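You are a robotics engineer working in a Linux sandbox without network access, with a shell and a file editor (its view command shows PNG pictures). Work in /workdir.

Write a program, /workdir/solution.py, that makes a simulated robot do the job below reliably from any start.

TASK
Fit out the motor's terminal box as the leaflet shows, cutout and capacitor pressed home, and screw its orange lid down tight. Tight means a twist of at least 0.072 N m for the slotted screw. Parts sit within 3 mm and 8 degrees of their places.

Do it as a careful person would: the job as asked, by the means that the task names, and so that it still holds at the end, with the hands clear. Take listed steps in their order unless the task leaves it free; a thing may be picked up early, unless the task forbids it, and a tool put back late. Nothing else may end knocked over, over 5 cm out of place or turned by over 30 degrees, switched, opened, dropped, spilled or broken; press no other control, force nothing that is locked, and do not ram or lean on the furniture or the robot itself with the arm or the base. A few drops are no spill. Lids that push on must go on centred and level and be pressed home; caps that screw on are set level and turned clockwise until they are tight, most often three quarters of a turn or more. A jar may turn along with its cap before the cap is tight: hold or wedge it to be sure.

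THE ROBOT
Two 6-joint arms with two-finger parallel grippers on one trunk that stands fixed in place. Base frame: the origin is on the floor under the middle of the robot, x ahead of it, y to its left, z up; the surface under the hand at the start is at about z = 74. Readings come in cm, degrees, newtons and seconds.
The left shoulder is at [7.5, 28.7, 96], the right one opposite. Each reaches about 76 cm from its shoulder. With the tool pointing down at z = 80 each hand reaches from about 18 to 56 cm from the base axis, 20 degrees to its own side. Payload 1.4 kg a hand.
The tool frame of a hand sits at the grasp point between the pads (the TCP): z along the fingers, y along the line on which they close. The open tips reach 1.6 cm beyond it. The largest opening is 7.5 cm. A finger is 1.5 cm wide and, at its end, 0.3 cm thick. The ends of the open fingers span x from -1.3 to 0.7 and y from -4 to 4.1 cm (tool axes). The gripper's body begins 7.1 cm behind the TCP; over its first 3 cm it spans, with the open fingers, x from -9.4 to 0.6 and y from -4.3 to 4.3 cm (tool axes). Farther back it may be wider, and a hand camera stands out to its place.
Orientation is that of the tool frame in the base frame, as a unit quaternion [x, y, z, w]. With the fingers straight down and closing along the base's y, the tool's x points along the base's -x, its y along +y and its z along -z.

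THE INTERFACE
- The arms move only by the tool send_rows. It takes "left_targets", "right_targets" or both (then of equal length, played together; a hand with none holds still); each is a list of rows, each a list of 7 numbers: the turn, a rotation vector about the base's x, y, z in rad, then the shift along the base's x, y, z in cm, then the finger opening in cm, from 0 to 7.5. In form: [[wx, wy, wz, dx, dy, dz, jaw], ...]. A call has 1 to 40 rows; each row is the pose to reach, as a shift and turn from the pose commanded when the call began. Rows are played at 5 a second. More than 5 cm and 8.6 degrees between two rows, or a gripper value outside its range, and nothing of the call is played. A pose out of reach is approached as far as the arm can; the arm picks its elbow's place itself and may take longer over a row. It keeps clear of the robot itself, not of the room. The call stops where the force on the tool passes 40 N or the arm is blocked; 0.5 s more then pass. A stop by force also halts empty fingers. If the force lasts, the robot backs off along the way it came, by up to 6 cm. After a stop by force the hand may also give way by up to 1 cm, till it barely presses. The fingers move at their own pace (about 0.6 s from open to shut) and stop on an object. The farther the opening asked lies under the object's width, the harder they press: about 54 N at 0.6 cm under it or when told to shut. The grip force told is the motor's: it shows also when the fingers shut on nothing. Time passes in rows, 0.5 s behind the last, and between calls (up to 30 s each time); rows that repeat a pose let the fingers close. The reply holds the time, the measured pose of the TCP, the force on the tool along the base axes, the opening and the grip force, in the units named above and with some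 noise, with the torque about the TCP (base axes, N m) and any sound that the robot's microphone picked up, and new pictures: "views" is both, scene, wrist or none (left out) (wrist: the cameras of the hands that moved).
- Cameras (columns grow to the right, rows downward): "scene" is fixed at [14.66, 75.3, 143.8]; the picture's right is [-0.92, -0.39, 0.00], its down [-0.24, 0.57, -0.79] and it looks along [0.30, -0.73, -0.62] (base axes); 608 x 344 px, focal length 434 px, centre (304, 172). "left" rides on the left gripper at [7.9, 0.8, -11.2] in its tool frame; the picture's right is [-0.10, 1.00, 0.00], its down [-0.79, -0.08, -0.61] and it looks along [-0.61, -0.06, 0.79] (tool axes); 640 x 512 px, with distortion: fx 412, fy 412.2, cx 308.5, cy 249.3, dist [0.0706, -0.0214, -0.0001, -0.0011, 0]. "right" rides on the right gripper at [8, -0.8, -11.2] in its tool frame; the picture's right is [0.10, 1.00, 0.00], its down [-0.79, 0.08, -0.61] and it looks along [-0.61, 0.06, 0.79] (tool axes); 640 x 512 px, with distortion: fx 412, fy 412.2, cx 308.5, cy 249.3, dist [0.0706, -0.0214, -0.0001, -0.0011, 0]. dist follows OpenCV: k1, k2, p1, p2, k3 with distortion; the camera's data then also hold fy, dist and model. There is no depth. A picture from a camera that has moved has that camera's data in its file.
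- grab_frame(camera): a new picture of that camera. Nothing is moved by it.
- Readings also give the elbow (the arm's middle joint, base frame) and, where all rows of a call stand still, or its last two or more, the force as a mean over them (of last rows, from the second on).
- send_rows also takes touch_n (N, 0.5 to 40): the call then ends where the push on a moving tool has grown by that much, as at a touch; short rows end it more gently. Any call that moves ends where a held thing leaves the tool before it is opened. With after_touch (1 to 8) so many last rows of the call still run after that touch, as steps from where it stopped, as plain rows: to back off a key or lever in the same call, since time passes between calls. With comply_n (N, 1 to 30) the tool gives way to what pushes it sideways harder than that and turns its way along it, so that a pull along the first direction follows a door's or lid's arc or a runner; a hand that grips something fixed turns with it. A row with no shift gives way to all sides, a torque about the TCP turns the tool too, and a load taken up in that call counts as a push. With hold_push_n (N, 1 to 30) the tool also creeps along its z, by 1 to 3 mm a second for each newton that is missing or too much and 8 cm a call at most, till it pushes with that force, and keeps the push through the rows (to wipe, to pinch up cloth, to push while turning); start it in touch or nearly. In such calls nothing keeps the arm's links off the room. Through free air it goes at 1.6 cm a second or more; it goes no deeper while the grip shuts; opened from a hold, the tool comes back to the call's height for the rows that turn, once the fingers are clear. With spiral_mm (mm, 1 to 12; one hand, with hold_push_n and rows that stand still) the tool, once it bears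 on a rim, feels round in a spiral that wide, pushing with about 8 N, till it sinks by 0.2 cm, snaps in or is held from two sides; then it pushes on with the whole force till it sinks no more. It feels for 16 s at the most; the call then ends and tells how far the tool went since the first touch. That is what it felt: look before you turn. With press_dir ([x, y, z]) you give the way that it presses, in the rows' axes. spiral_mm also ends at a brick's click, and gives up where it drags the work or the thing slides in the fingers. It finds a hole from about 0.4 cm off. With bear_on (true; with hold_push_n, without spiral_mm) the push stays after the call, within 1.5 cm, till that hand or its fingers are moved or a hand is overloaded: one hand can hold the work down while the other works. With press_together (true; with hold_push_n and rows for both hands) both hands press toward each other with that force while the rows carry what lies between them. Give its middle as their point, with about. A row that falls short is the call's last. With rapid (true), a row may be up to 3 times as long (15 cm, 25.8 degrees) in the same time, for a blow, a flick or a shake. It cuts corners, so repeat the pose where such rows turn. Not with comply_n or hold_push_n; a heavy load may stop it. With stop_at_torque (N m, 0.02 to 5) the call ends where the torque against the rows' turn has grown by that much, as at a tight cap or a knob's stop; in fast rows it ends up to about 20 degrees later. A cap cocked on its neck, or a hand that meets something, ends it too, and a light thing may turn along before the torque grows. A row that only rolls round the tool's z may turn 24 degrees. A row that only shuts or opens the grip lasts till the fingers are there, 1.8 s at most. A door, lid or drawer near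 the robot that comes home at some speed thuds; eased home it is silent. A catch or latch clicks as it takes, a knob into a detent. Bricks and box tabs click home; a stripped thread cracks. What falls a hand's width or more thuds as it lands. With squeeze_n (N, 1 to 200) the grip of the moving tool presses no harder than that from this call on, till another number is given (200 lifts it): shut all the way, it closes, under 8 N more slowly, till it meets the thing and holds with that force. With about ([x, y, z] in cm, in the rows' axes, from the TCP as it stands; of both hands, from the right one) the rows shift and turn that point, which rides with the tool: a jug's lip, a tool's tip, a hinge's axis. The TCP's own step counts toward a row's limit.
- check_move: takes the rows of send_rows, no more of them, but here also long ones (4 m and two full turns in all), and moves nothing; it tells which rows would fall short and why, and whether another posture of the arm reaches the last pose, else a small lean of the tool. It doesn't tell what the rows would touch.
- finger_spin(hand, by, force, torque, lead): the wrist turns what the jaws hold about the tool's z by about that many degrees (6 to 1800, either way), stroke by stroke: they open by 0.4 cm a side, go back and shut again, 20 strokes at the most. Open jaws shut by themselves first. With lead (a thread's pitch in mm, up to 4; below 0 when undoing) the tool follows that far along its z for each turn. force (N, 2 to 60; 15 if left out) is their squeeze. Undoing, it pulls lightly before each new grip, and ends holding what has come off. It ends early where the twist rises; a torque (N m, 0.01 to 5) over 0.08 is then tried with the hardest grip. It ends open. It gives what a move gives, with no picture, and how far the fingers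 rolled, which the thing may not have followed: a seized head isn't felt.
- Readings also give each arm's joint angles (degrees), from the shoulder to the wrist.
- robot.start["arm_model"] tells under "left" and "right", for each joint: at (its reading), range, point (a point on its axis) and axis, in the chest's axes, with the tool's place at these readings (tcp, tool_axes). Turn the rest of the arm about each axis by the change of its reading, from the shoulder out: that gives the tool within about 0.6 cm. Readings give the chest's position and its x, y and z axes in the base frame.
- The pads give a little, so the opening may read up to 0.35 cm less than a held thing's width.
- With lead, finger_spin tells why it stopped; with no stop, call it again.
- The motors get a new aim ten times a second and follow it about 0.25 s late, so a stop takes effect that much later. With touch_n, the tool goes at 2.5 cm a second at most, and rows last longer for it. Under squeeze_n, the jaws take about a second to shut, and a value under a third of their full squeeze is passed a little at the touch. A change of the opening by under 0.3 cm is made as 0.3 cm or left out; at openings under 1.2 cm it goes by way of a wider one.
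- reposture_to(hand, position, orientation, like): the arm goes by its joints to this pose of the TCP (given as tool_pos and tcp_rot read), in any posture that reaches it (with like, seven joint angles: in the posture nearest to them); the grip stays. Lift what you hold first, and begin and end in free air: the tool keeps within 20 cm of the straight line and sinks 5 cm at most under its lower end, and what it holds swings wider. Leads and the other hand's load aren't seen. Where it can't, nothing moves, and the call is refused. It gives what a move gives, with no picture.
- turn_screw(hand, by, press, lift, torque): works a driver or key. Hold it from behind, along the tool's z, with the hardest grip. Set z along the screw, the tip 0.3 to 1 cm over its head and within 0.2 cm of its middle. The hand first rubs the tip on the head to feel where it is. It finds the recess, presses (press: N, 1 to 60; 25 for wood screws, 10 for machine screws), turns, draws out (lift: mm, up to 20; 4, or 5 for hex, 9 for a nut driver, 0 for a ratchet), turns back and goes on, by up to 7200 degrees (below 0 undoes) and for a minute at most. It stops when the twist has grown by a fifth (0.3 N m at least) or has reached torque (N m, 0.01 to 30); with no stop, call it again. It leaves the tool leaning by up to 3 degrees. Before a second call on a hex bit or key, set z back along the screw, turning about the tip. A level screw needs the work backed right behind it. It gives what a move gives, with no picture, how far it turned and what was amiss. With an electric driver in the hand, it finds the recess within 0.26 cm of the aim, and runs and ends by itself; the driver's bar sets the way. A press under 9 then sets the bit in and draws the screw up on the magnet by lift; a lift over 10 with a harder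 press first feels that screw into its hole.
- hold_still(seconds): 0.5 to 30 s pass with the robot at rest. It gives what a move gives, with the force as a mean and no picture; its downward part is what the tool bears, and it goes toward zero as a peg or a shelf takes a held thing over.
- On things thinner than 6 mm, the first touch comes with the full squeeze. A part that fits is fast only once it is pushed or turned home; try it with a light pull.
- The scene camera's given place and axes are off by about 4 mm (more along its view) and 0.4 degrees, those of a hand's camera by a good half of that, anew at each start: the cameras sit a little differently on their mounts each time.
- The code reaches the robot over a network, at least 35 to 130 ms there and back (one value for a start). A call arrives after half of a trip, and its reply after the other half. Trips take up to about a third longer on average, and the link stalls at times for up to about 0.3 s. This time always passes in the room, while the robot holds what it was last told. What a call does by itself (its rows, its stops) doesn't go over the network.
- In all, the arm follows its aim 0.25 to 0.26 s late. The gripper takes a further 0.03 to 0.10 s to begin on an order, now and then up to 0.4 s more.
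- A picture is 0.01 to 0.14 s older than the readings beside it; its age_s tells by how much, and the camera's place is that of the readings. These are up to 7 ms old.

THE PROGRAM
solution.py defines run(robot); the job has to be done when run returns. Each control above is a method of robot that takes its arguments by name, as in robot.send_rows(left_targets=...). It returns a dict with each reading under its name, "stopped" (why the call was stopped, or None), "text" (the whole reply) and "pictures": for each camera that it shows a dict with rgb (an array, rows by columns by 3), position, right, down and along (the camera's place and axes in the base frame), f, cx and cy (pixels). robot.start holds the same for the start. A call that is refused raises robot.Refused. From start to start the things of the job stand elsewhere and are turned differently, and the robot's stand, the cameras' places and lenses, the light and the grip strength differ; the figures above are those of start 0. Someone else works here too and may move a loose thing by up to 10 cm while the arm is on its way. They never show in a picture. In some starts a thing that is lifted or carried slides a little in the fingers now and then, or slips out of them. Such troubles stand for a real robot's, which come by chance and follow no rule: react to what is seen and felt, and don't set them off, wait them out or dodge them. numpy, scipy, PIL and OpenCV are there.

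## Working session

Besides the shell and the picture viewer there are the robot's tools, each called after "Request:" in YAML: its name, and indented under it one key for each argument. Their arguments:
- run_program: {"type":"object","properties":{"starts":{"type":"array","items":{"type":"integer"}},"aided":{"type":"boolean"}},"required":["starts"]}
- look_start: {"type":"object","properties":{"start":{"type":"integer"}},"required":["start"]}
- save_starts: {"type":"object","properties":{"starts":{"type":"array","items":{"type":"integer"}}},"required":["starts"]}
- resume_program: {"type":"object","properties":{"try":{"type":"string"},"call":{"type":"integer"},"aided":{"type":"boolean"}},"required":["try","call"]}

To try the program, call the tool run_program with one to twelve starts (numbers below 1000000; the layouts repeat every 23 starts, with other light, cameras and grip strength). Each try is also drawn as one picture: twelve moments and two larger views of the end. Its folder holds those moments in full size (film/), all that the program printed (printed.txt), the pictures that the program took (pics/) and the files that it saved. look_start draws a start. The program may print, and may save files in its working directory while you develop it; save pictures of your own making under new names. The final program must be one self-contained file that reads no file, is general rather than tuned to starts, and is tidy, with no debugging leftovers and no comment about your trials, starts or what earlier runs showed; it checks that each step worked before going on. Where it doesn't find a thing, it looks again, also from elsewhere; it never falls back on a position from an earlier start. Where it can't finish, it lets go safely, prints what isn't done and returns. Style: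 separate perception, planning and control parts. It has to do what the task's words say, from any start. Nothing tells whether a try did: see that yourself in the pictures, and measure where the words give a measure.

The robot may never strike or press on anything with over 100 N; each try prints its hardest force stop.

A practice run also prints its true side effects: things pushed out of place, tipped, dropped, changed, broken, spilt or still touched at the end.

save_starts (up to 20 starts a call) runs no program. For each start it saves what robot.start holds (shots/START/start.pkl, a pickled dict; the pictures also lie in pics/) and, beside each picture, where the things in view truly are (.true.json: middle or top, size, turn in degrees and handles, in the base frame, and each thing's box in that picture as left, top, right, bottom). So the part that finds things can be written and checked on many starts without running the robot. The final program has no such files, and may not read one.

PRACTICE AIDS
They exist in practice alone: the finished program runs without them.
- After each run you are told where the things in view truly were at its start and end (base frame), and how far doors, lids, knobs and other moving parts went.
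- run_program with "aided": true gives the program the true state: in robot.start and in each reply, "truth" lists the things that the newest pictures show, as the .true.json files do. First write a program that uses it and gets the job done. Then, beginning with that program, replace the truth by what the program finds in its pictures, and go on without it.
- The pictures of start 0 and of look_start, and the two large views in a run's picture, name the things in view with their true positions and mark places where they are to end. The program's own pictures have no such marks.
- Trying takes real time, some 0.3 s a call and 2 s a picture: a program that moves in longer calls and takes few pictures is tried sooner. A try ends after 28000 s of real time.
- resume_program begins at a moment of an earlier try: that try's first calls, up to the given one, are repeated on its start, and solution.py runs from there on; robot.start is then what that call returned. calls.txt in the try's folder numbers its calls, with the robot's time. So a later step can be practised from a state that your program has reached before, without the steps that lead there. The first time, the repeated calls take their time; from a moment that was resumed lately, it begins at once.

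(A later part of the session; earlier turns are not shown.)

```bash
cd /workdir; cat src/37_bench.py
```

```text
# ======================================================================================
# Perception: the bench's wood, what stands on it, and which part lies where.
# ======================================================================================

TALLEST = 27
LEAFLET_WIDTH, LEAFLET_SLOPE = 42, 1.9


def hues(image):
    """How warm, how green and how bright each pixel is."""
    red, green, blue = np.moveaxis(image, -1, 0)
    total = red + blue + 4
    return np.stack([(red - blue) / total, (2 * green - red - blue) / total, (red + green + blue) / 3 + 1], -1)


def wood_colour(views, box):
    """The bench's warmth and greenness in these pictures, taken from a ring around the motor."""
    ring = np.vstack([circle(*box[:2, 3], TABLE_Z, radius, 90)[:, :3] for radius in (11, 15, 19)])
    seen = [hues(view.lookup(view.image, view.project(ring[in_sight(view, view.pose, ring, box)]))) for view in views]
    return np.median(np.vstack(seen), 0)[:2]


def ramp(values, low, high):
    return np.clip((values - low) / (high - low), 0, 1).astype(np.float32)


def convex_outline(mask, share):
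    """The convex hull of those pieces of a mask that have at least this share of the largest one's size."""
    _, labels, stats, _ = cv2.connectedComponentsWithStats(mask.astype(np.uint8))
    sizes = stats[:, cv2.CC_STAT_AREA] * (np.arange(len(stats)) > 0)
    hull = np.zeros(mask.shape, np.uint8)
    if sizes.max() > 0:
        fill_hull(hull, np.argwhere((sizes >= share * sizes.max())[labels])[:, ::-1])
    return hull > 0


class Tones:
    """A picture against the wood around each pixel: its warmth, its light, and maps of grey, brass and wood."""

    def __init__(self, view):
        warm, green, light = np.moveaxis(hues(view.image), -1, 0)
        warm = warm / view.wood[0]
        alike = (np.abs(green - view.wood[1]) < 0.04) & (warm > 0.55) & (warm < 1.25) & ~view.blind
        typical = alike & (np.abs(warm - 1) < 0.12)
        level = np.median(light[typical]) if typical.sum() > 500 else np.median(light)
        weight = grown(alike & (light < 2.2 * level) & (light > 0.3 * level), -2).astype(np.float32)

        def blurred(image):
            small = cv2.resize(image.astype(np.float32), None, fx=0.125, fy=0.125, interpolation=cv2.INTER_AREA)
            return cv2.resize(cv2.GaussianBlur(small, (0, 0), 2.5), image.shape[::-1])

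        share = blurred(weight) + 0.01
        self.warm = (warm * share / (blurred(weight * warm) + 0.01)).astype(np.float32)
        self.light = (light * share / (blurred(weight * light) + 0.01 * level)).astype(np.float32)
        seam = 2 * int(0.08 * view.focal[0] / max(view.pose[2, 3] - TABLE_Z, 10) + 0.6) + 1
        seamless = cv2.morphologyEx(self.light, cv2.MORPH_CLOSE, np.ones((seam, seam)))
        self.grey = np.maximum(ramp(self.warm, 0.9, 0.5) * ramp(self.warm, -1.6, -1.0), ramp(seamless, 0.47, 0.27))
        self.brass = ramp(self.warm, 1.1, 1.35) * ramp(self.light, 0.35, 0.6)
        wood = alike & (np.abs(self.warm - 1) < 0.22) & (self.light > 0.4) & (self.light < 1.6)
        self.wood = cv2.medianBlur(wood.astype(np.uint8), 5) > 0
        self.beyond = ~grown(convex_outline(self.wood, 0.15), -2)


@functools.lru_cache(maxsize=6)
def tones(view):
    return Tones(view)


class Clutter:
    """A map of the bench: where bare wood was seen, and how high unknown things may stand everywhere else."""

    def __init__(self, box, radius=62):
        self.steps = np.stack(np.meshgrid(*[np.arange(-radius, radius + 1)] * 2, 0, indexing="ij"), -1)[:, :, 0]
        self.pose, self.extent = shift(*box[:2, 3], TABLE_Z), np.array([radius, radius, TALLEST])
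        self.cells = apply(self.pose, self.steps)
        self.free = np.zeros((TALLEST, *self.cells.shape[:2]), bool)
        self.bare, self.leaflet, self.slack = self.free[0].copy(), None, 0.0
        self.explained = {MOTOR: self.footprint(MOTOR, box, 3), PLATFORM: self.footprint(PLATFORM, np.eye(4), 1)}

    @property
    def known(self):
        """The places of the things that are known by themselves, and therefore left off the map."""
        return np.any(list(self.explained.values()), 0)

    def carve(self, view):
        """Marks the places as free beyond which the picture shows wood."""
        inner = cv2.distanceTransform(np.pad(tones(view).wood, 1).astype(np.uint8), cv2.DIST_L2, 3)[1:-1, 1:-1]
        for level, free in enumerate(self.free):
            wanted = ~free & ~self.bare
            local = apply(inverse(view.pose), self.cells[wanted] + level * Z)
            pixels, depth = view.lens(local), local[:, 2]
            room = view.lookup(inner, pixels) * view.inside(pixels) * depth / view.focal[0]
            free[wanted] = (room > 0.25 + 0.012 * depth) & (depth > 3) & (depth < 75)
            self.bare = self.free[0].copy()

    def footprint(self, shape, pose, margin=2):
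        mask = np.zeros(self.bare.shape, np.uint8)
        fill_hull(mask, (apply(pose, shape.points) - self.cells[0, 0])[:, 1::-1])
        return grown(mask, margin)

    def find_leaflet(self):
        """The pose of the leaflet's straight foot, which has bare wood before it and none behind; or None."""
        empty = (grown(grown(self.bare, 1), -1) | self.known | ~self.top).astype(np.float32)
        kernel = np.repeat(np.r_[[0.5] * 2, [-1.0] * 6][:, None], LEAFLET_WIDTH - 3, 1) / (LEAFLET_WIDTH - 3)
        middle, options = len(empty) // 2, [(0.5, None)]
        for turn in rz(heading(self.pose[:2, 3]) + np.arange(-60, 60, 1.5)):
            turned = ndimage.map_coordinates(empty, np.moveaxis(self.steps @ turn.T + middle, -1, 0)[:2], order=1, cval=1)
            score = cv2.filter2D(turned, -1, kernel, anchor=(kernel.shape[1] // 2, 2))
            _, merit, _, (aside, back) = cv2.minMaxLoc(score[middle + 8 : middle + 40, middle - 30 : middle + 30])
            options.append((merit, self.pose @ frame(turn) @ shift(back + 8, aside - 30)))
        return max(options, key=first)[1]

    def rebuild(self):
        """Works out the bench's outline and the distances to the clutter. A thin shaft may have been carved
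        away, so whatever is not low counts up to where a long stretch was seen to be free."""
        self.top = convex_outline(grown(grown(self.bare, -1), 1), 1.0)
        stretches = np.array([self.free[level : level + 8].all(0) for level in range(TALLEST - 8)])
        low, high = (np.where(free.any(0), free.argmax(0), TALLEST) for free in (self.free, stretches))
        height = np.where(grown(self.top, -1) & ~self.known, np.where(low > 5, high, low), 0)
        tall = grown(grown(height > 13, -1), 2)
        height = np.where(tall, TALLEST, np.where(height > 1, np.clip(np.where(height > 13, low, height) - 2, 2, 11), 0))
        self.leaflet = self.find_leaflet() if self.leaflet is None else self.leaflet
        if self.leaflet is not None:
            back, aside, _ = np.moveaxis(apply(inverse(self.leaflet), self.cells), -1, 0)
            card, beside = np.clip(LEAFLET_SLOPE * (back + 1.5), 2, TALLEST), np.abs(aside) - LEAFLET_WIDTH / 2
            height = np.where((back > -2) & (beside < 3), np.minimum(height, card), height)
            height = np.where((back > 0) & (back < 20) & (beside < 0), card, height)
        self.field = ndimage.distance_transform_edt(np.arange(TALLEST + 12) >= height[..., None]).astype(np.float32)

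    def distance(self, points):
        return ndimage.map_coordinates(self.field, (points - self.cells[0, 0]).T, order=1, mode="nearest") + self.slack

    def cell(self, places):
        return tuple(np.clip(np.round(places - self.cells[0, 0])[..., :2], 0, len(self.bare) - 1).astype(int).T)

    def on_top(self, place):
        return grown(self.top, 2)[self.cell(place)]

    def bare_around(self, places, radius):
        return grown(grown(grown(self.bare, 1), -1) | (self.known & self.top), -radius)[self.cell(places)]


class Spot:
    """A patch in one picture that might be a part: its place on the bench and its area in square cm."""

    def __init__(self, view, place, area, clearness):
        self.view, self.place, self.area, self.clearness = view, place, area, clearness


def off_bench(view, box):
    """The pixels that show the hand, the motor or what is beyond the bench."""
    ahead = apply(inverse(view.pose), [box[:3, 3] - 7 * Z])[0, 2] > 0
    return view.blind | tones(view).beyond | (view.paint(MOTOR, box, 4) & ahead)


def find_spots(view, box):
    """The grey or orange patches of a picture that have wood around them."""
    tone, hidden, spots = tones(view), off_bench(view, box), []
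    for region, level, areas in ((tone.grey, 0.6, (0.25, 30)), (redness(view), 1.5, (35, 260))):
        count, labels, stats, centres = cv2.connectedComponentsWithStats(((region > 0.5) & ~hidden).astype(np.uint8))
        places = view.on_level(centres, TABLE_Z + level)
        distances = np.linalg.norm(places - view.pose[:3, 3], axis=1)
        depths = np.maximum(apply(inverse(view.pose), places)[:, 2], 1)
        area = stats[:, cv2.CC_STAT_AREA] * depths**3 / distances / view.focal.prod()
        for label in np.flatnonzero((area > areas[0]) & (area < areas[1]) & (distances < 65)):
            width = int(0.5 * view.focal[0] / distances[label]) + 1
            patch = np.pad(labels == label, 2 * width)
            ring = grown(patch, 2 * width) & ~grown(patch, width)
            seen = np.pad(~hidden, 2 * width)[ring]
            wood = np.pad(tone.wood & ~hidden, 2 * width)[ring]
            if label and seen.mean() > 0.3 and wood.sum() > 0.5 * seen.sum():
                spots.append(Spot(view, places[label], area[label], wood.mean() * wood.sum() / seen.sum() * 30 / (15 + distances[label])))
    return spots


def group_spots(spots):
    """Lists of the spots that show one and the same thing, the clearest first."""
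    groups = []
    for spot in sorted(spots, key=lambda s: -s.clearness):
        apart = [np.linalg.norm((g[0].place - spot.place)[:2]) - 0.45 * np.sqrt(g[0].area) for g in groups]
        apart = [a + 9 * ((g[0].area > 32) != (spot.area > 32)) for a, g in zip(apart, groups)]
        if apart and min(apart) < 1.1:
            groups[int(np.argmin(apart))].append(spot)
        else:
            groups.append([spot])
    return groups


def marks_score(view, part, pose):
    """How well the picture's colours agree with the part's white, black and brass faces, from -1 to 1."""
    if not part.marks:
        return 0.6
    points, normals, colours = (np.array(column) for column in zip(*part.marks))
    eye = (inverse(pose) @ view.pose)[:3, 3]
    facing = np.sum(unit(eye - points) * normals, 1)
    pixels = view.project(points, pose)
    weight = np.clip(2.5 * facing - 0.8, 0, 1) * view.sees(pixels) * ~part.shape.hides(points, eye, 0.06)
    around = pixels[:, None] + np.vstack([np.zeros(2), CORNERS]) * 0.1 * view.focal[0] / np.linalg.norm(eye)
    light = ramp(sample(tones(view).light, around).max(1), 0.75, 1.15)
    warm = ramp(sample(tones(view).warm, around).max(1), 0.45, 0.8)
    brass = sample(tones(view).brass, around).max(1)
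    shades = {"white": light * (1 - warm), "black": (1 - light) * (1 - brass), "brass": np.maximum(brass, light * warm)}
    agree = np.select([colours == name for name in shades], list(shades.values()))
    return np.sum(weight * (2 * agree - 1)) / (weight.sum() + 0.5)


def part_region(view, part):
    if part is LID:
        return redness(view)
    return np.maximum(tones(view).grey, tones(view).brass) if part is CUTOUT else tones(view).grey


def rough_matches(view, part, poses, reach, hidden):
    """A score for each pose of a resting part, and the pose moved by up to reach cm to where it matches best."""
    vote = np.where(hidden, 0, 2 * part_region(view, part) - 1).astype(np.float32)
    pixels = int(reach * view.focal[0] / np.linalg.norm(poses[0][:3, 3] - view.pose[:3, 3])) + 1
    matches = [cover_score(view, part.shape, pose, vote, pixels) for pose in poses]
    return np.array([score + 0.25 * marks_score(view, part, pose) for score, pose in matches]), [m[1] for m in matches]


def refine_resting(view, part, pose, hidden):
    """The exact fit of a resting part from a rough pose."""
    prior = turned_belief(pose[:3, :3], (0.5, 0.5, 15), (1, 1, 0.2))
    fit = fit_shape(view, part.shape, pose, prior, (6, 4, 3), part_region(view, part), hidden)
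    return fit_shape(view, part.shape, fit.pose, prior, (3, 2, 2), None, hidden, pose)


class Thing:
    """A part as it lies on the bench; the lead is that of its score over any other way to lie."""

    def __init__(self, part, rest, pose, score=1.0, lead=1.0):
        self.part, self.rest, self.score, self.lead = part, rest, score, lead
        self.pose = part.resting(rest, pose[:3, 3], heading((pose @ inverse(part.rests[rest]))[:3, 0]))

    def on_box(self):
        return self.pose[2, 3] > RIM_Z - BOX_HEIGHT

    def shows_as(self, spot):
        near = np.linalg.norm((spot.place - self.pose[:3, 3])[:2]) < 1.6 + self.part.radius / 3
        return near and self.part.areas[0] < spot.area < self.part.areas[1]


def wood_around(view, part, pose, hidden):
    """The share of bare wood in a ring around a part's outline."""
    scale = view.focal[0] / np.linalg.norm(pose[:3, 3] - view.pose[:3, 3])
    ring = view.paint(part.shape, pose, int(0.8 * scale)) & ~view.paint(part.shape, pose, int(0.35 * scale)) & ~hidden
    return tones(view).wood[ring].sum() / (ring.sum() + 1.0)


def recognise(spots, part, box):
    """The part's best match to some spots of one thing, judged by all of them and fitted to the first."""
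    ways = [(rest, yaw) for rest in range(len(part.rests)) for yaw in range(0, part.yaw_range(rest), 12)]
    scores, matches = np.array([-0.04 * (rest > 0) for rest, _ in ways]), []
    for spot in spots:
        place = spot.view.on_level(spot.view.project([spot.place]), part.rests[0][2, 3])[0]
        hidden = off_bench(spot.view, box)
        poses = [part.resting(rest, place, yaw) for rest, yaw in ways]
        score, moved = rough_matches(spot.view, part, poses, 0.3 + part.radius / 3, hidden)
        scores += spot.clearness * score / sum(s.clearness for s in spots)
        matches.append((moved, hidden))
    best = int(scores.argmax())
    rest, yaw = ways[best]
    rivals = [s for s, (r, y) in zip(scores, ways) if r != rest or abs(wrap(y - yaw, part.yaw_range(r))) > 40]
    pose = refine_resting(spots[0].view, part, matches[0][0][best], matches[0][1]).pose
    alone = ramp(wood_around(spots[0].view, part, pose, matches[0][1]), 0.1, 0.5)
    return Thing(part, rest, pose, alone * scores[best], scores[best] - max(rivals))


def assign(groups, wanted, box):
    """The things that these groups of spots most likely are, as many of the wanted parts as can be found."""
    groups = [group for group in groups if group[0].clearness > 0.17]
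    merit, things = np.zeros((len(groups), len(wanted))), {}
    for row, group in enumerate(groups):
        support = min(1.0, 2 * sum(spot.clearness for spot in group)) ** 0.5
        for part in set(wanted):
            if part.areas[0] < group[0].area < part.areas[1]:
                things[row, part] = recognise(group[:4], part, box)
                merit[row, [w is part for w in wanted]] = max(support * things[row, part].score - 0.45, 0)
    return [things[row, wanted[k]] for row, k in zip(*linear_sum_assignment(-merit)) if merit[row, k] > 0]


def refit_resting(view, part, pose, prior, reach):
    """The best of several fits of a part near a pose on the bench, by its edges or by its colour; None if none
    matches. Bare metal may show only one of the two."""
    vote = np.where(view.blind, 0, 2 * part_region(view, part) - 1).astype(np.float32)
    shifted = best_shift(view, part.shape, pose, reach)
    shifted[:3, 3] = view.on_level(view.project(shifted[None, :3, 3]), pose[2, 3])[0]
    covering = rough_matches(view, part, [pose], reach, view.blind)[1][0]
    fits = [fit_shape(view, part.shape, start, prior, (5, 3, 2, 2), anchor=pose) for start in (pose, shifted, covering)]
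    if part is SCREW:
        fits.append(fit_shape(view, part.shape, covering, prior, (4, 3, 2), part_region(view, part), anchor=pose))
    scores = [fit.share + (part is SCREW) * (cover_score(view, part.shape, fit.pose, vote, 0)[0] - 0.1) for fit in fits]
    return fits[int(np.argmax(scores))].pose if max(scores) > 0.55 else None


def find_again(view, thing):
    """The exact pose of a thing in a close picture that should show it; None if it is not there."""
    prior = turned_belief(thing.pose[:3, :3], (0.5, 0.5, 8), (0.6, 0.6, 0.4))
    seen = refit_resting(view, thing.part, thing.pose, prior, 1.4)
    if seen is None or angle_between(seen, thing.pose) > 15:
        return None
    return frame(Thing(thing.part, thing.rest, seen).pose[:3, :3], seen[:3, 3])


def find_at_fingertips(view, thing):
    """The pose of a thing on the bench in a picture taken with the fingertips resting on that; or None."""
    level = apply(view.tool, finger_shape(view.opening).points)[:, 2].min()
    height = thing.part.rests[thing.rest][2, 3] + level - TABLE_Z
    start = frame(thing.pose[:3, :3], view.on_level(view.project(thing.pose[None, :3, 3]), height)[0])
    return refit_resting(view, thing.part, start, turned_belief(start[:3, :3], (0.3, 0.3, 4), (0.4, 0.4, 0.005)), 0.7)


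def find_seated(view, part, pose, screens):
    """The pose of a part that should be at a pose, if the picture shows it there or close by; else None."""
    starts = [pose, best_shift(view, part.shape, pose, 0.8, screens)]
    fits = [fit_shape(view, part.shape, s, belief(4, 0.3), (5, 3, 2, 2), anchor=pose, screens=screens) for s in starts]
    fit = max(fits, key=lambda f: f.share)
    return fit.pose if fit.share > 0.55 else None


def lid_on_box(view, box):
    """The lid's pose in the box's frame, from a picture that shows a wall under it; None if it shows none."""
    starts = [best_shift(view, LID.shape, box @ frame(tilt), 1.2) for tilt in (np.eye(3), rx(3), rx(-3), ry(3), ry(-3))]
    lid = max((fit_shape(view, LID.shape, s, belief(3, 0.7), (8, 5, 3, 2, 2)) for s in starts), key=lambda f: f.share)
    under, screens = frame(box[:3, :3], lid.pose[:3, 3]), [(LID.shape, lid.pose)]
    starts = [under, best_shift(view, WALLS, under, 0.8, screens)]
    fits = [fit_shape(view, WALLS, s, belief(0.6, (0.15, 0.4, 0.3)), (5, 3, 2, 2), anchor=under, screens=screens) for s in starts]
    walls = max(fits, key=lambda f: f.share)
    clear = min(lid.share, walls.share) > 0.78 and walls.information[4, 4] > 0.03**-2
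    return inverse(walls.pose) @ lid.pose if clear else None


def head_height(view, hole, screens):
    """How high a screw's head stands over its hole; None if the picture shows none."""
    prior = belief(0.3, (0.05, 0.05, 0.2))
    fits = [fit_shape(view, HEAD, hole @ shift(z=z), prior, (4, 3, 2, 2), screens=screens) for z in (0.0, 0.2, 0.4, 0.6)]
    fit = max(fits, key=lambda f: f.share)
    return (inverse(hole) @ fit.pose)[2, 3] if fit.share > 0.6 else None


def shank_in_sight(grips):
    """The degrees between a held screw's axis and the hand camera's line of sight to it."""
    sights = unit(CAMERA_MOUNT["left"][:3, 3] * (1, 0, 1) - grips[..., :3, 3])
    return np.degrees(np.arccos(np.abs(np.sum(sights * grips[..., :3, 2], -1)).clip(0, 1)))


def fit_held(view, part, grip, screens=()):
    """The fit of a part in the fingers. Where it no longer matches the known grip, it has slid or turned. Its size
    in the picture tells how far away it is, unless it is as small as a screw, whose head may also hide its lean."""
    along_sight = ry(heading((grip - inverse(view.tool) @ view.pose)[[2, 0], 3]))
    depth, pivot = (0.01, 2.0) if part is SCREW else (0.15, 0.5)
    turns, free = ((), 0.04) if part is SCREW and shank_in_sight(grip) < 18 else ((-15, 15), 1.0)
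    prior = turned_belief(along_sight.T @ grip[:3, :3], (0.5, free * pivot, 0.5), (0.15, 0.04, depth))
    fits = [fit_shape(view, part.shape, view.tool @ grip, prior, (4, 3, 2, 2), screens=screens)]
    if fits[0].share < 0.8:
        prior = turned_belief(along_sight.T @ grip[:3, :3], (1.5, free * 8, 1.5), (0.3, 0.04, 2 * depth))
        slides = [(x, 0, z) for x in (-0.4, 0, 0.4) for z in ((0, 0.4, 0.8) if part is LID else (0,))]
        starts = [frame(pos=along_sight @ slide) @ grip for slide in slides]
        for start in starts + [frame(ry(turn) @ grip[:3, :3], grip[:3, 3]) for turn in turns]:
            fits.append(fit_shape(view, part.shape, view.tool @ start, prior, (10, 7, 4, 3, 2, 2), screens=screens))
    most = max(fit.count for fit in fits) + 1
    return max(fits, key=lambda fit: fit.share + 0.1 * (fit is fits[0]) + (part is SCREW) * fit.count / most)
```

```bash
cd /workdir; cat dev/full.py dev/short.py dev/harness.py dev/lib.py dev/tracer.py
```

```text
import builtins, io
LOG=open('log.txt','w',buffering=1); say=builtins.print
def logprint(*a,**k):
    k.pop('file',None); k.pop('flush',None); say(*a,file=LOG,**k)
from tracer import *
import tracer, harness
for m in (lib,tracer,harness): m.print=logprint
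print=logprint
def stamp(): return f'[{S.spy.n} t={S.spy.t:.0f}]'
def near(part,p):
    t=sorted(S.spy.true(KEY[part]),key=lambda t:np.linalg.norm(np.array(t['centre'][:2])-p[:2]))
    return t and (np.round(t[0]['centre'],1).tolist(),t[0]['tilt'],t[0]['yaw'])
after(Hand,'dip',lambda r,h,p,hi,lo:None)
def on_plan(mv,c,th,goals):
    if mv is None: return print(stamp(),'PLAN none',th.part.name,th.pose[:2,3])
    T=th.pose@mv.tool
    print(stamp(),'PLAN',th.part.name,th.pose[:2,3],'rest',th.rest,f'score {th.score:.2f}',mv.hand,'final' if mv.final else f'stop {mv.target.pose[:2,3]}',f'lean {lean(T)} cost {mv.cost:.1f}',f'ASKEW tilt {np.degrees(np.arcsin(T[2,1])):.0f} yaw {wrap(heading(T[:3,1])-heading((th.pose@inverse(mv.grip))[:3,1])):.0f} o {mv.opening:.1f}' if mv.askew else '','true',near(th.part,th.pose[:3,3]))
after(Fitter,'plan',on_plan)
def on_tips(r,v,t):
    print('  tips',None if r is None else apply(inverse(v.tool),[r[:3,3]])[0])
    save_overlay(f'{S.spy.n}_tips',v,[(t.part.shape,t.pose if r is None else r)],t.pose[:3,3],160,3)
after(lib,'find_at_fingertips',on_tips)
after(Fitter,'target',lambda r,c,mv,g:mv.final and print('  grip change',tw(c.load.grip@inverse(mv.grip))[:3].round(),(c.load.grip-mv.grip)[:3,3],'goal' if r else 'NO GOAL'))
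after(Fitter,'put_down',lambda r,c,s:print(stamp(),'put down',c.loose[-1].pose[:2,3]))
after(Fitter,'press_home',lambda r,c,p,s:print(stamp(),'pressed',r))
after(Workcell,'inspect',lambda r,c,t:r or print(stamp(),'LOST',t.part.name,t.pose[:2,3],near(t.part,t.pose[:3,3])))
after(Workcell,'take_stock',lambda r,c,g,w:print(stamp(),'stock',[(t.part.name[-5:],t.pose[:2,3].round().tolist()) for t in r]))
after(Covering,'set_on',lambda r,A,t:print('  on',tw(inverse(A.site.pose@A.seat)@A.hand.pose@A.load.grip)))
after(Covering,'offset',lambda r,A:print('  lid off',r))
def on_seated(r,v,part,pose,screens):
    print(stamp(),'seated',None if r is None else tw(inverse(pose)@r),truth(part))
    save_overlay(f'{S.spy.n}_seated',v,[(part.shape,pose if r is None else r)],pose[:3,3],200,2)
after(lib,'find_seated',on_seated)
def on_side(r,v,lid):
    print(stamp(),'lid_on_box',None if r is None else tw(r),truth(LID)); save_overlay(f'{S.spy.n}_side',v,[(LID.shape,lid)]+([(WALLS,lid@inverse(r))] if r is not None else []))
after(lib,'lid_on_box',on_side)
def on_head(r,v,hole,scr):
    print(stamp(),'head',r,truth(SCREW)); save_overlay(f'{S.spy.n}_head',v,[(HEAD,hole@shift(z=r or 0))],hole[:3,3],120,3)
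after(lib,'head_height',on_head)
after(Driver,'take_hold',lambda r,d:print(f' {S.spy.n} hold',d.miss(),d.hand.opening,f'{d.site.fit.share:.2f}',end=''))
after(Driver,'stroke',lambda r,d:print(' ->',r,[(t[2],int(t[4])) for t in truth(SCREW)]))
after(lib,'plan_strokes',lambda r,*a:print(stamp(),'STROKES',r and (r[0],5*len(r[1]),lean(r[1][0]))))
after(Hand,'look',lambda v,h:setattr(v,'call',S.spy.n))
REC=open('records.pkl','wb')
def record(name):
    f=getattr(lib,name)
    def g(*a):
        b=io.BytesIO(); Light(b).dump((a,S.spy.truth)); pickle.dump((name,S.spy.n,b.getvalue()),REC); REC.flush()
        return f(*a)
    setattr(lib,name,g)
for _n in ('find_at_fingertips','lid_on_box','find_seated','head_height','find_again','fit_held'): record(_n)
TROUBLES=[]
_init=Trouble.__init__
def tinit(s,*a):
    _init(s,*a); print(stamp(),'TROUBLE',*a); TROUBLES.append(f'{S.spy.n}:{str(a[0])[:44]}')
    if hasattr(S,'view'): cv2.imwrite(f'{S.spy.n}_trouble.jpg',S.view.rgb[...,::-1])
Trouble.__init__=tinit
def checkpoint(c,spy,name):
    c.truth=[t for t in [*getattr(c,'truth',[]),*spy.all.values()] if name=='survey' or 'motor' in t['name']]
    if name!='survey': c.views=list(c.lenses().values()); c.sightings={}
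    dump(c,spy,name)
def run(robot,stop=99):
    try:
        spy,c=revive(robot); out=[]; t0=time.process_time()
        for k,(name,step,needed) in enumerate(c.steps()):
            if k<c.done or k>=stop: continue
            print(stamp(),'=====',name)
            try: step(); out.append(f'{k}:{spy.t:.0f}')
            except Trouble as e:
                out.append(f'FAIL {name}: {e}'); c.withdraw()
                if needed: break
            c.done=k+1; checkpoint(c,spy,'survey' if k==0 else f's{k}')
        c.withdraw()
    except Exception: say(traceback.format_exc(limit=-3))
    say(' '.join(out),f'cpu {time.process_time()-t0:.0f}'); say(len(TROUBLES),TROUBLES[:8]); spy.save()
from full import *
def few(self, degrees):
    self.site.sight(); self.commands = self.site.pose @ self.tools
    for _ in range(4): self.stroke()
    return True
Driver.tighten=few
_hh=lib.head_height
lib.head_height=lambda *a:(_hh(*a),0.0)[1]
import lib, pickle, io, os, time, json
from lib import *
class Spy:
    """wraps the robot: counts calls, logs replies, keeps the truth"""
    def __init__(s,robot,n=0):
        s.r=robot; s.start=robot.start; s.n=n; s.log=[]; s.Refused=robot.Refused; s.truth=robot.start.get('truth'); s.t=robot.start.get('time',0); s.last=robot.start; s.tag=''; s.all={}
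    def __getattr__(s,k):
        f=getattr(s.r,k)
        def call(**kw):
            r=f(**kw); s.n+=1
            if r.get('pictures') and 'truth' in r: s.truth=r['truth']; s.all.update({(t['name'],tuple(np.round(t['centre']))):t for t in s.truth})
            s.t=r.get('time',s.t); s.last=r
            extra=note(r)
            if extra and k!='grab_frame': print(f'  [{s.n} t={s.t}] {extra[:260]}')
            q={a:b for a,b in r.items() if a not in ('pictures','truth')}
            s.log.append((s.n,k,kw,q,s.tag))
            return r
        return call
    def save(s): pickle.dump(s.log,open('spy.pkl','wb'))
    def true(s,name): return [t for t in s.truth or [] if name in t['name']]
def note(r):
    return ' | '.join(l for l in r['text'].split('\n') if l.strip() and not any(l.startswith(p) for p in ('time:','left_','right_','chest','stops so far','left joints','right joints')))
BYNAME={p.name:p for p in PARTS}
class P(pickle.Pickler):
    def persistent_id(s,o): return 'robot' if isinstance(o,Spy) else o.name if isinstance(o,Part) else None
def dump(obj,spy,name):
    with open(f'{name}.ck','wb') as f: P(f).dump((spy.n,obj))
    print(f'CHECKPOINT {name} call {spy.n} t={spy.t}')
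def load(path,spy):
    class U(pickle.Unpickler):
        def persistent_load(s,i): return spy if i=='robot' else BYNAME[i]
    n,obj=U(open(path,'rb')).load()
    if spy: spy.n=n
    return obj
def spylog(run):
    L=pickle.load(open(f'/workdir/runs/{run}/spy.pkl','rb'))
    for e in L:
        for p in e[3].get('pictures',{}).values(): p['rgb']=cv2.imdecode(p['rgb'],1)
    return L
def save_overlay(name,view,items,centre=None,size=200,sc=3):
    crop=None if centre is None else (*view.project(np.array([centre]))[0],size,size)
    cv2.imwrite(f'{name}.jpg',overlay(view,items,sc if crop else 1,crop,.65))
def true_box(spy):
    m=spy.true('motor')[0]; return frame(rz(m['yaw']+90),[*m['centre'][:2],88.6])@shift(0,.9,0)
def resume(robot,path):
    spy=Spy(robot); c=load(path,spy)
    for h in c.hands.values(): h.take(spy.start)
    return spy,c
def checkpoints():
    import glob,re
    out=[]
    for p in sorted(glob.glob('/workdir/runs/*/printed.txt')+glob.glob('/workdir/runs/*/log.txt'),reverse=True):
        if int(p.split('/')[-2][:3])>=53:
            for name,n,t in re.findall(r'CHECKPOINT (\S+) call (\d+) t=([\d.]+)',open(p).read()):
                if os.path.exists(os.path.dirname(p)+'/'+name+'.ck'): out.append((p.split('/')[-2],name,int(n),float(t)))
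    return out
def surveyed(n):
    r=[c for c in checkpoints() if c[0].endswith(f'_start{n}') and c[1]=='survey'][0]; return load(f'/workdir/runs/{r[0]}/survey.ck',None)
def matching(robot):
    for r,name,n,t in sorted(checkpoints(),key=lambda c:abs(c[3]-robot.start['time']))[:6]:
        c=load(f'/workdir/runs/{r}/{name}.ck',None)
        if all(np.allclose(h.reply[k+'_tool_pos'],robot.start[k+'_tool_pos'],atol=.4) for k,h in c.hands.items()): return f'/workdir/runs/{r}/{name}.ck'
SHAPES={'BOX':BOX,'CLOSED':CLOSED_BOX,'WALLS':WALLS,'HEAD':HEAD,**{p.name+' shape':p.shape for p in PARTS}}
class Light(pickle.Pickler):
    def persistent_id(s,o):
        if isinstance(o,Part): return ('part',o.name)
        if isinstance(o,Shape): return next((('shape',k) for k,v in SHAPES.items() if v is o),None)
        if isinstance(o,View) and hasattr(o,'call'): return ('view',{k:v for k,v in o.__dict__.items() if k not in('rgb','blind')})
@functools.lru_cache(None)
def pic_files(run):
    calls=[int(l.split()[0]) for l in open(f'/workdir/runs/{run}/calls.txt') if 'grab_frame' in l]
    files=sorted((p for p in glob.glob(f'/workdir/runs/{run}/pics/*.png') if not os.path.basename(p).startswith('000')),key=lambda p:int(os.path.basename(p).split('_')[0]))
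    return dict(zip(calls[::-1],files[::-1]))
def rebuild_view(run,d):
    v=View.__new__(View); v.__dict__.update(d); v.rgb=cv2.imread(pic_files(run)[v.call])[...,::-1].copy()
    v.blind=v.paint(finger_shape(v.opening,np.vstack([FINGER,FINGER_ROOT[1:]])),v.tool,3); v.blind[BODY_ROW:]=True
    return v
def records(run,name,calls=None):
    """(call, args, truth) of the recorded perception calls"""
    class U(pickle.Unpickler):
        def persistent_load(s,i): return BYNAME[i[1]] if i[0]=='part' else SHAPES[i[1]] if i[0]=='shape' else rebuild_view(run,i[1])
    with open(f'/workdir/runs/{run}/records.pkl','rb') as f:
        while True:
            try: k,n,blob=pickle.load(f)
            except EOFError: return
            if k==name and (calls is None or n in calls): yield (n,*U(io.BytesIO(blob)).load())
def view_at(run,n,c,opening=7.5):
    p=pic_files(run)[n][:-3]+'json'; d=json.load(open(p)); d['rgb']=cv2.imread(p[:-4]+'png')[...,::-1]
    h=c.hands['left' if 'left' in p else 'right']; v=View(d); v.read=h.told.solve(v.pose@inverse(CAMERA_MOUNT[h.name])); v.hand,v.opening=h.name,opening
    return h.place(v)
import glob,sys
sys.path[:0]=['/workdir/tools','/workdir/dev']
for _f in sorted(glob.glob('/workdir/src/*.py')): exec(compile(open(_f).read(),_f,'exec'))
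np.set_printoptions(precision=2,suppress=True,linewidth=170)
def overlay(view,items,sc=2,crop=None,gamma=1):
    im=cv2.resize((255*(view.rgb[...,::-1]/255.)**gamma).astype(np.uint8),None,fx=sc,fy=sc,interpolation=cv2.INTER_CUBIC)
    for k,(shape,pose) in enumerate(items):
        s=silhouette(view,shape,pose); eye=(inverse(pose)@view.pose)[:3,3]
        if len(shape.edges): s=np.vstack([s,shape.edges[~shape.hides(shape.edges[:,:3],eye)]])
        for u in (view.project(s[:,:3],pose)+.5)*sc-.5:
            if np.abs(u).max()<1e4: cv2.circle(im,tuple(int(v) for v in (u*16).round()),10,[(0,255,0),(255,255,0),(255,0,255)][k%3],-1,cv2.LINE_AA,4)
    if crop is not None:
        u,v,w,h=crop; u=int(np.clip(u-w//2,0,view.size[0]-w)); v=int(np.clip(v-h//2,0,view.size[1]-h))
        im=im[int(v*sc):int((v+h)*sc),int(u*sc):int((u+w)*sc)]
    return im
from harness import *
import traceback
def tw(P): t=twist(P); return np.r_[np.degrees(t[:3]),t[3:]]
def lean(P): return int(np.degrees(np.arccos(-P[2,2]))*(1 if P[2,0]>0 else -1))
KEY={BLOCK:'block',CUTOUT:'cutout',CAPACITOR:'capac',GROMMET:'grommet',LID:'lid',SCREW:'slotted'}
S=type('S',(),{})(); S.pics=True; S.verbose=True
def truth(part):
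    m=[t for t in S.c.truth if 'motor' in t['name']][0]; B=frame(rz(m['yaw']+90),[*m['centre'][:2],88.6])@shift(0,.9,0)
    return [(*apply(inverse(B),[t['centre']])[0].round(1).tolist(),t['tilt'],wrap(t['yaw']-m['yaw'])) for t in S.spy.true(KEY[part]) if t['centre'][2]>80]
def after(owner,name,fn):
    f=getattr(owner,name)
    def g(*a,**k):
        r=f(*a,**k); fn(r,*a,**k); return r
    setattr(owner,name,g)
def keep(r,h): S.view=r
after(Hand,'look',keep)
def on_sight(r,A):
    v=S.view; f=fit_held(v,A.load.part,A.load.grip,A.site.screens())
    if S.verbose: print(f'  {S.spy.n} aim',getattr(S,'aim',0),'off',A.offset(),f'site {A.site.fit.share:.2f} part {f.share:.2f}',(inverse(v.tool)@f.pose)[[0,2],3],*truth(A.load.part)[-1:])
    if S.pics: save_overlay(f'{S.spy.n}_{KEY[A.load.part]}',v,[(A.site.shape,A.site.pose),(A.load.part.shape,v.tool@A.load.grip)],(v.tool@A.load.grip)[:3,3],200,2)
after(Approach,'sight',on_sight)
after(Doubt,'aim',lambda r,*a:setattr(S,'aim',r))
after(Hand,'bear',lambda r,h,p,pt,n,rows=2:S.verbose and rows==2 and print(f'  bear {n}',(h.pose-p)[:3,3],h.force))
def on_again(r,v,t):
    print(' again',None if r is None else tw(inverse(t.pose)@r)[2:])
    if S.pics: save_overlay(f'{S.spy.n}_pre',v,[(t.part.shape,t.pose if r is None else r)],t.pose[:3,3],200,2)
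after(lib,'find_again',on_again)
def on_pick(r,c,t,mv):
    print(f'picked {t.part.name} {mv.hand} w{mv.width} lean {lean(t.pose@mv.tool)}/{lean(mv.target.pose@mv.tool)} cost {mv.cost:.1f}',inverse(mv.tool)[:3,3],c.load.grip[:3,3],c.load.hand.opening)
    if S.pics: save_overlay(f'{S.spy.n}_held',S.view,[(t.part.shape,S.view.tool@c.load.grip)],(S.view.tool@c.load.grip)[:3,3],200,2)
after(Fitter,'pick',on_pick)
def revive(robot):
    if robot.start['time']<1: spy=Spy(robot); c=Job(spy); c.done=0
    else: spy,c=resume(robot,matching(robot)); c.__dict__.setdefault('done',1)
    c.holes=Job(spy).holes
    for k,v in Job(spy).__dict__.items(): c.__dict__.setdefault(k,v)
    S.spy,S.c=spy,c
    return spy,c
def truth(part):
    m=[t for t in [*getattr(S.c,'truth',[]),*S.spy.all.values()] if 'motor' in t['name']][-1]; B=frame(rz(m['yaw']+90),[*m['centre'][:2],88.6])@shift(0,.9,0)
    return [(*apply(inverse(B),[t['centre']])[0].round(1).tolist(),t['tilt'],wrap(t['yaw']-m['yaw'])) for t in S.spy.true(KEY[part]) if t['centre'][2]>80]
_truth=truth
def truth(part):
    try: return _truth(part)
    except IndexError: return []
```

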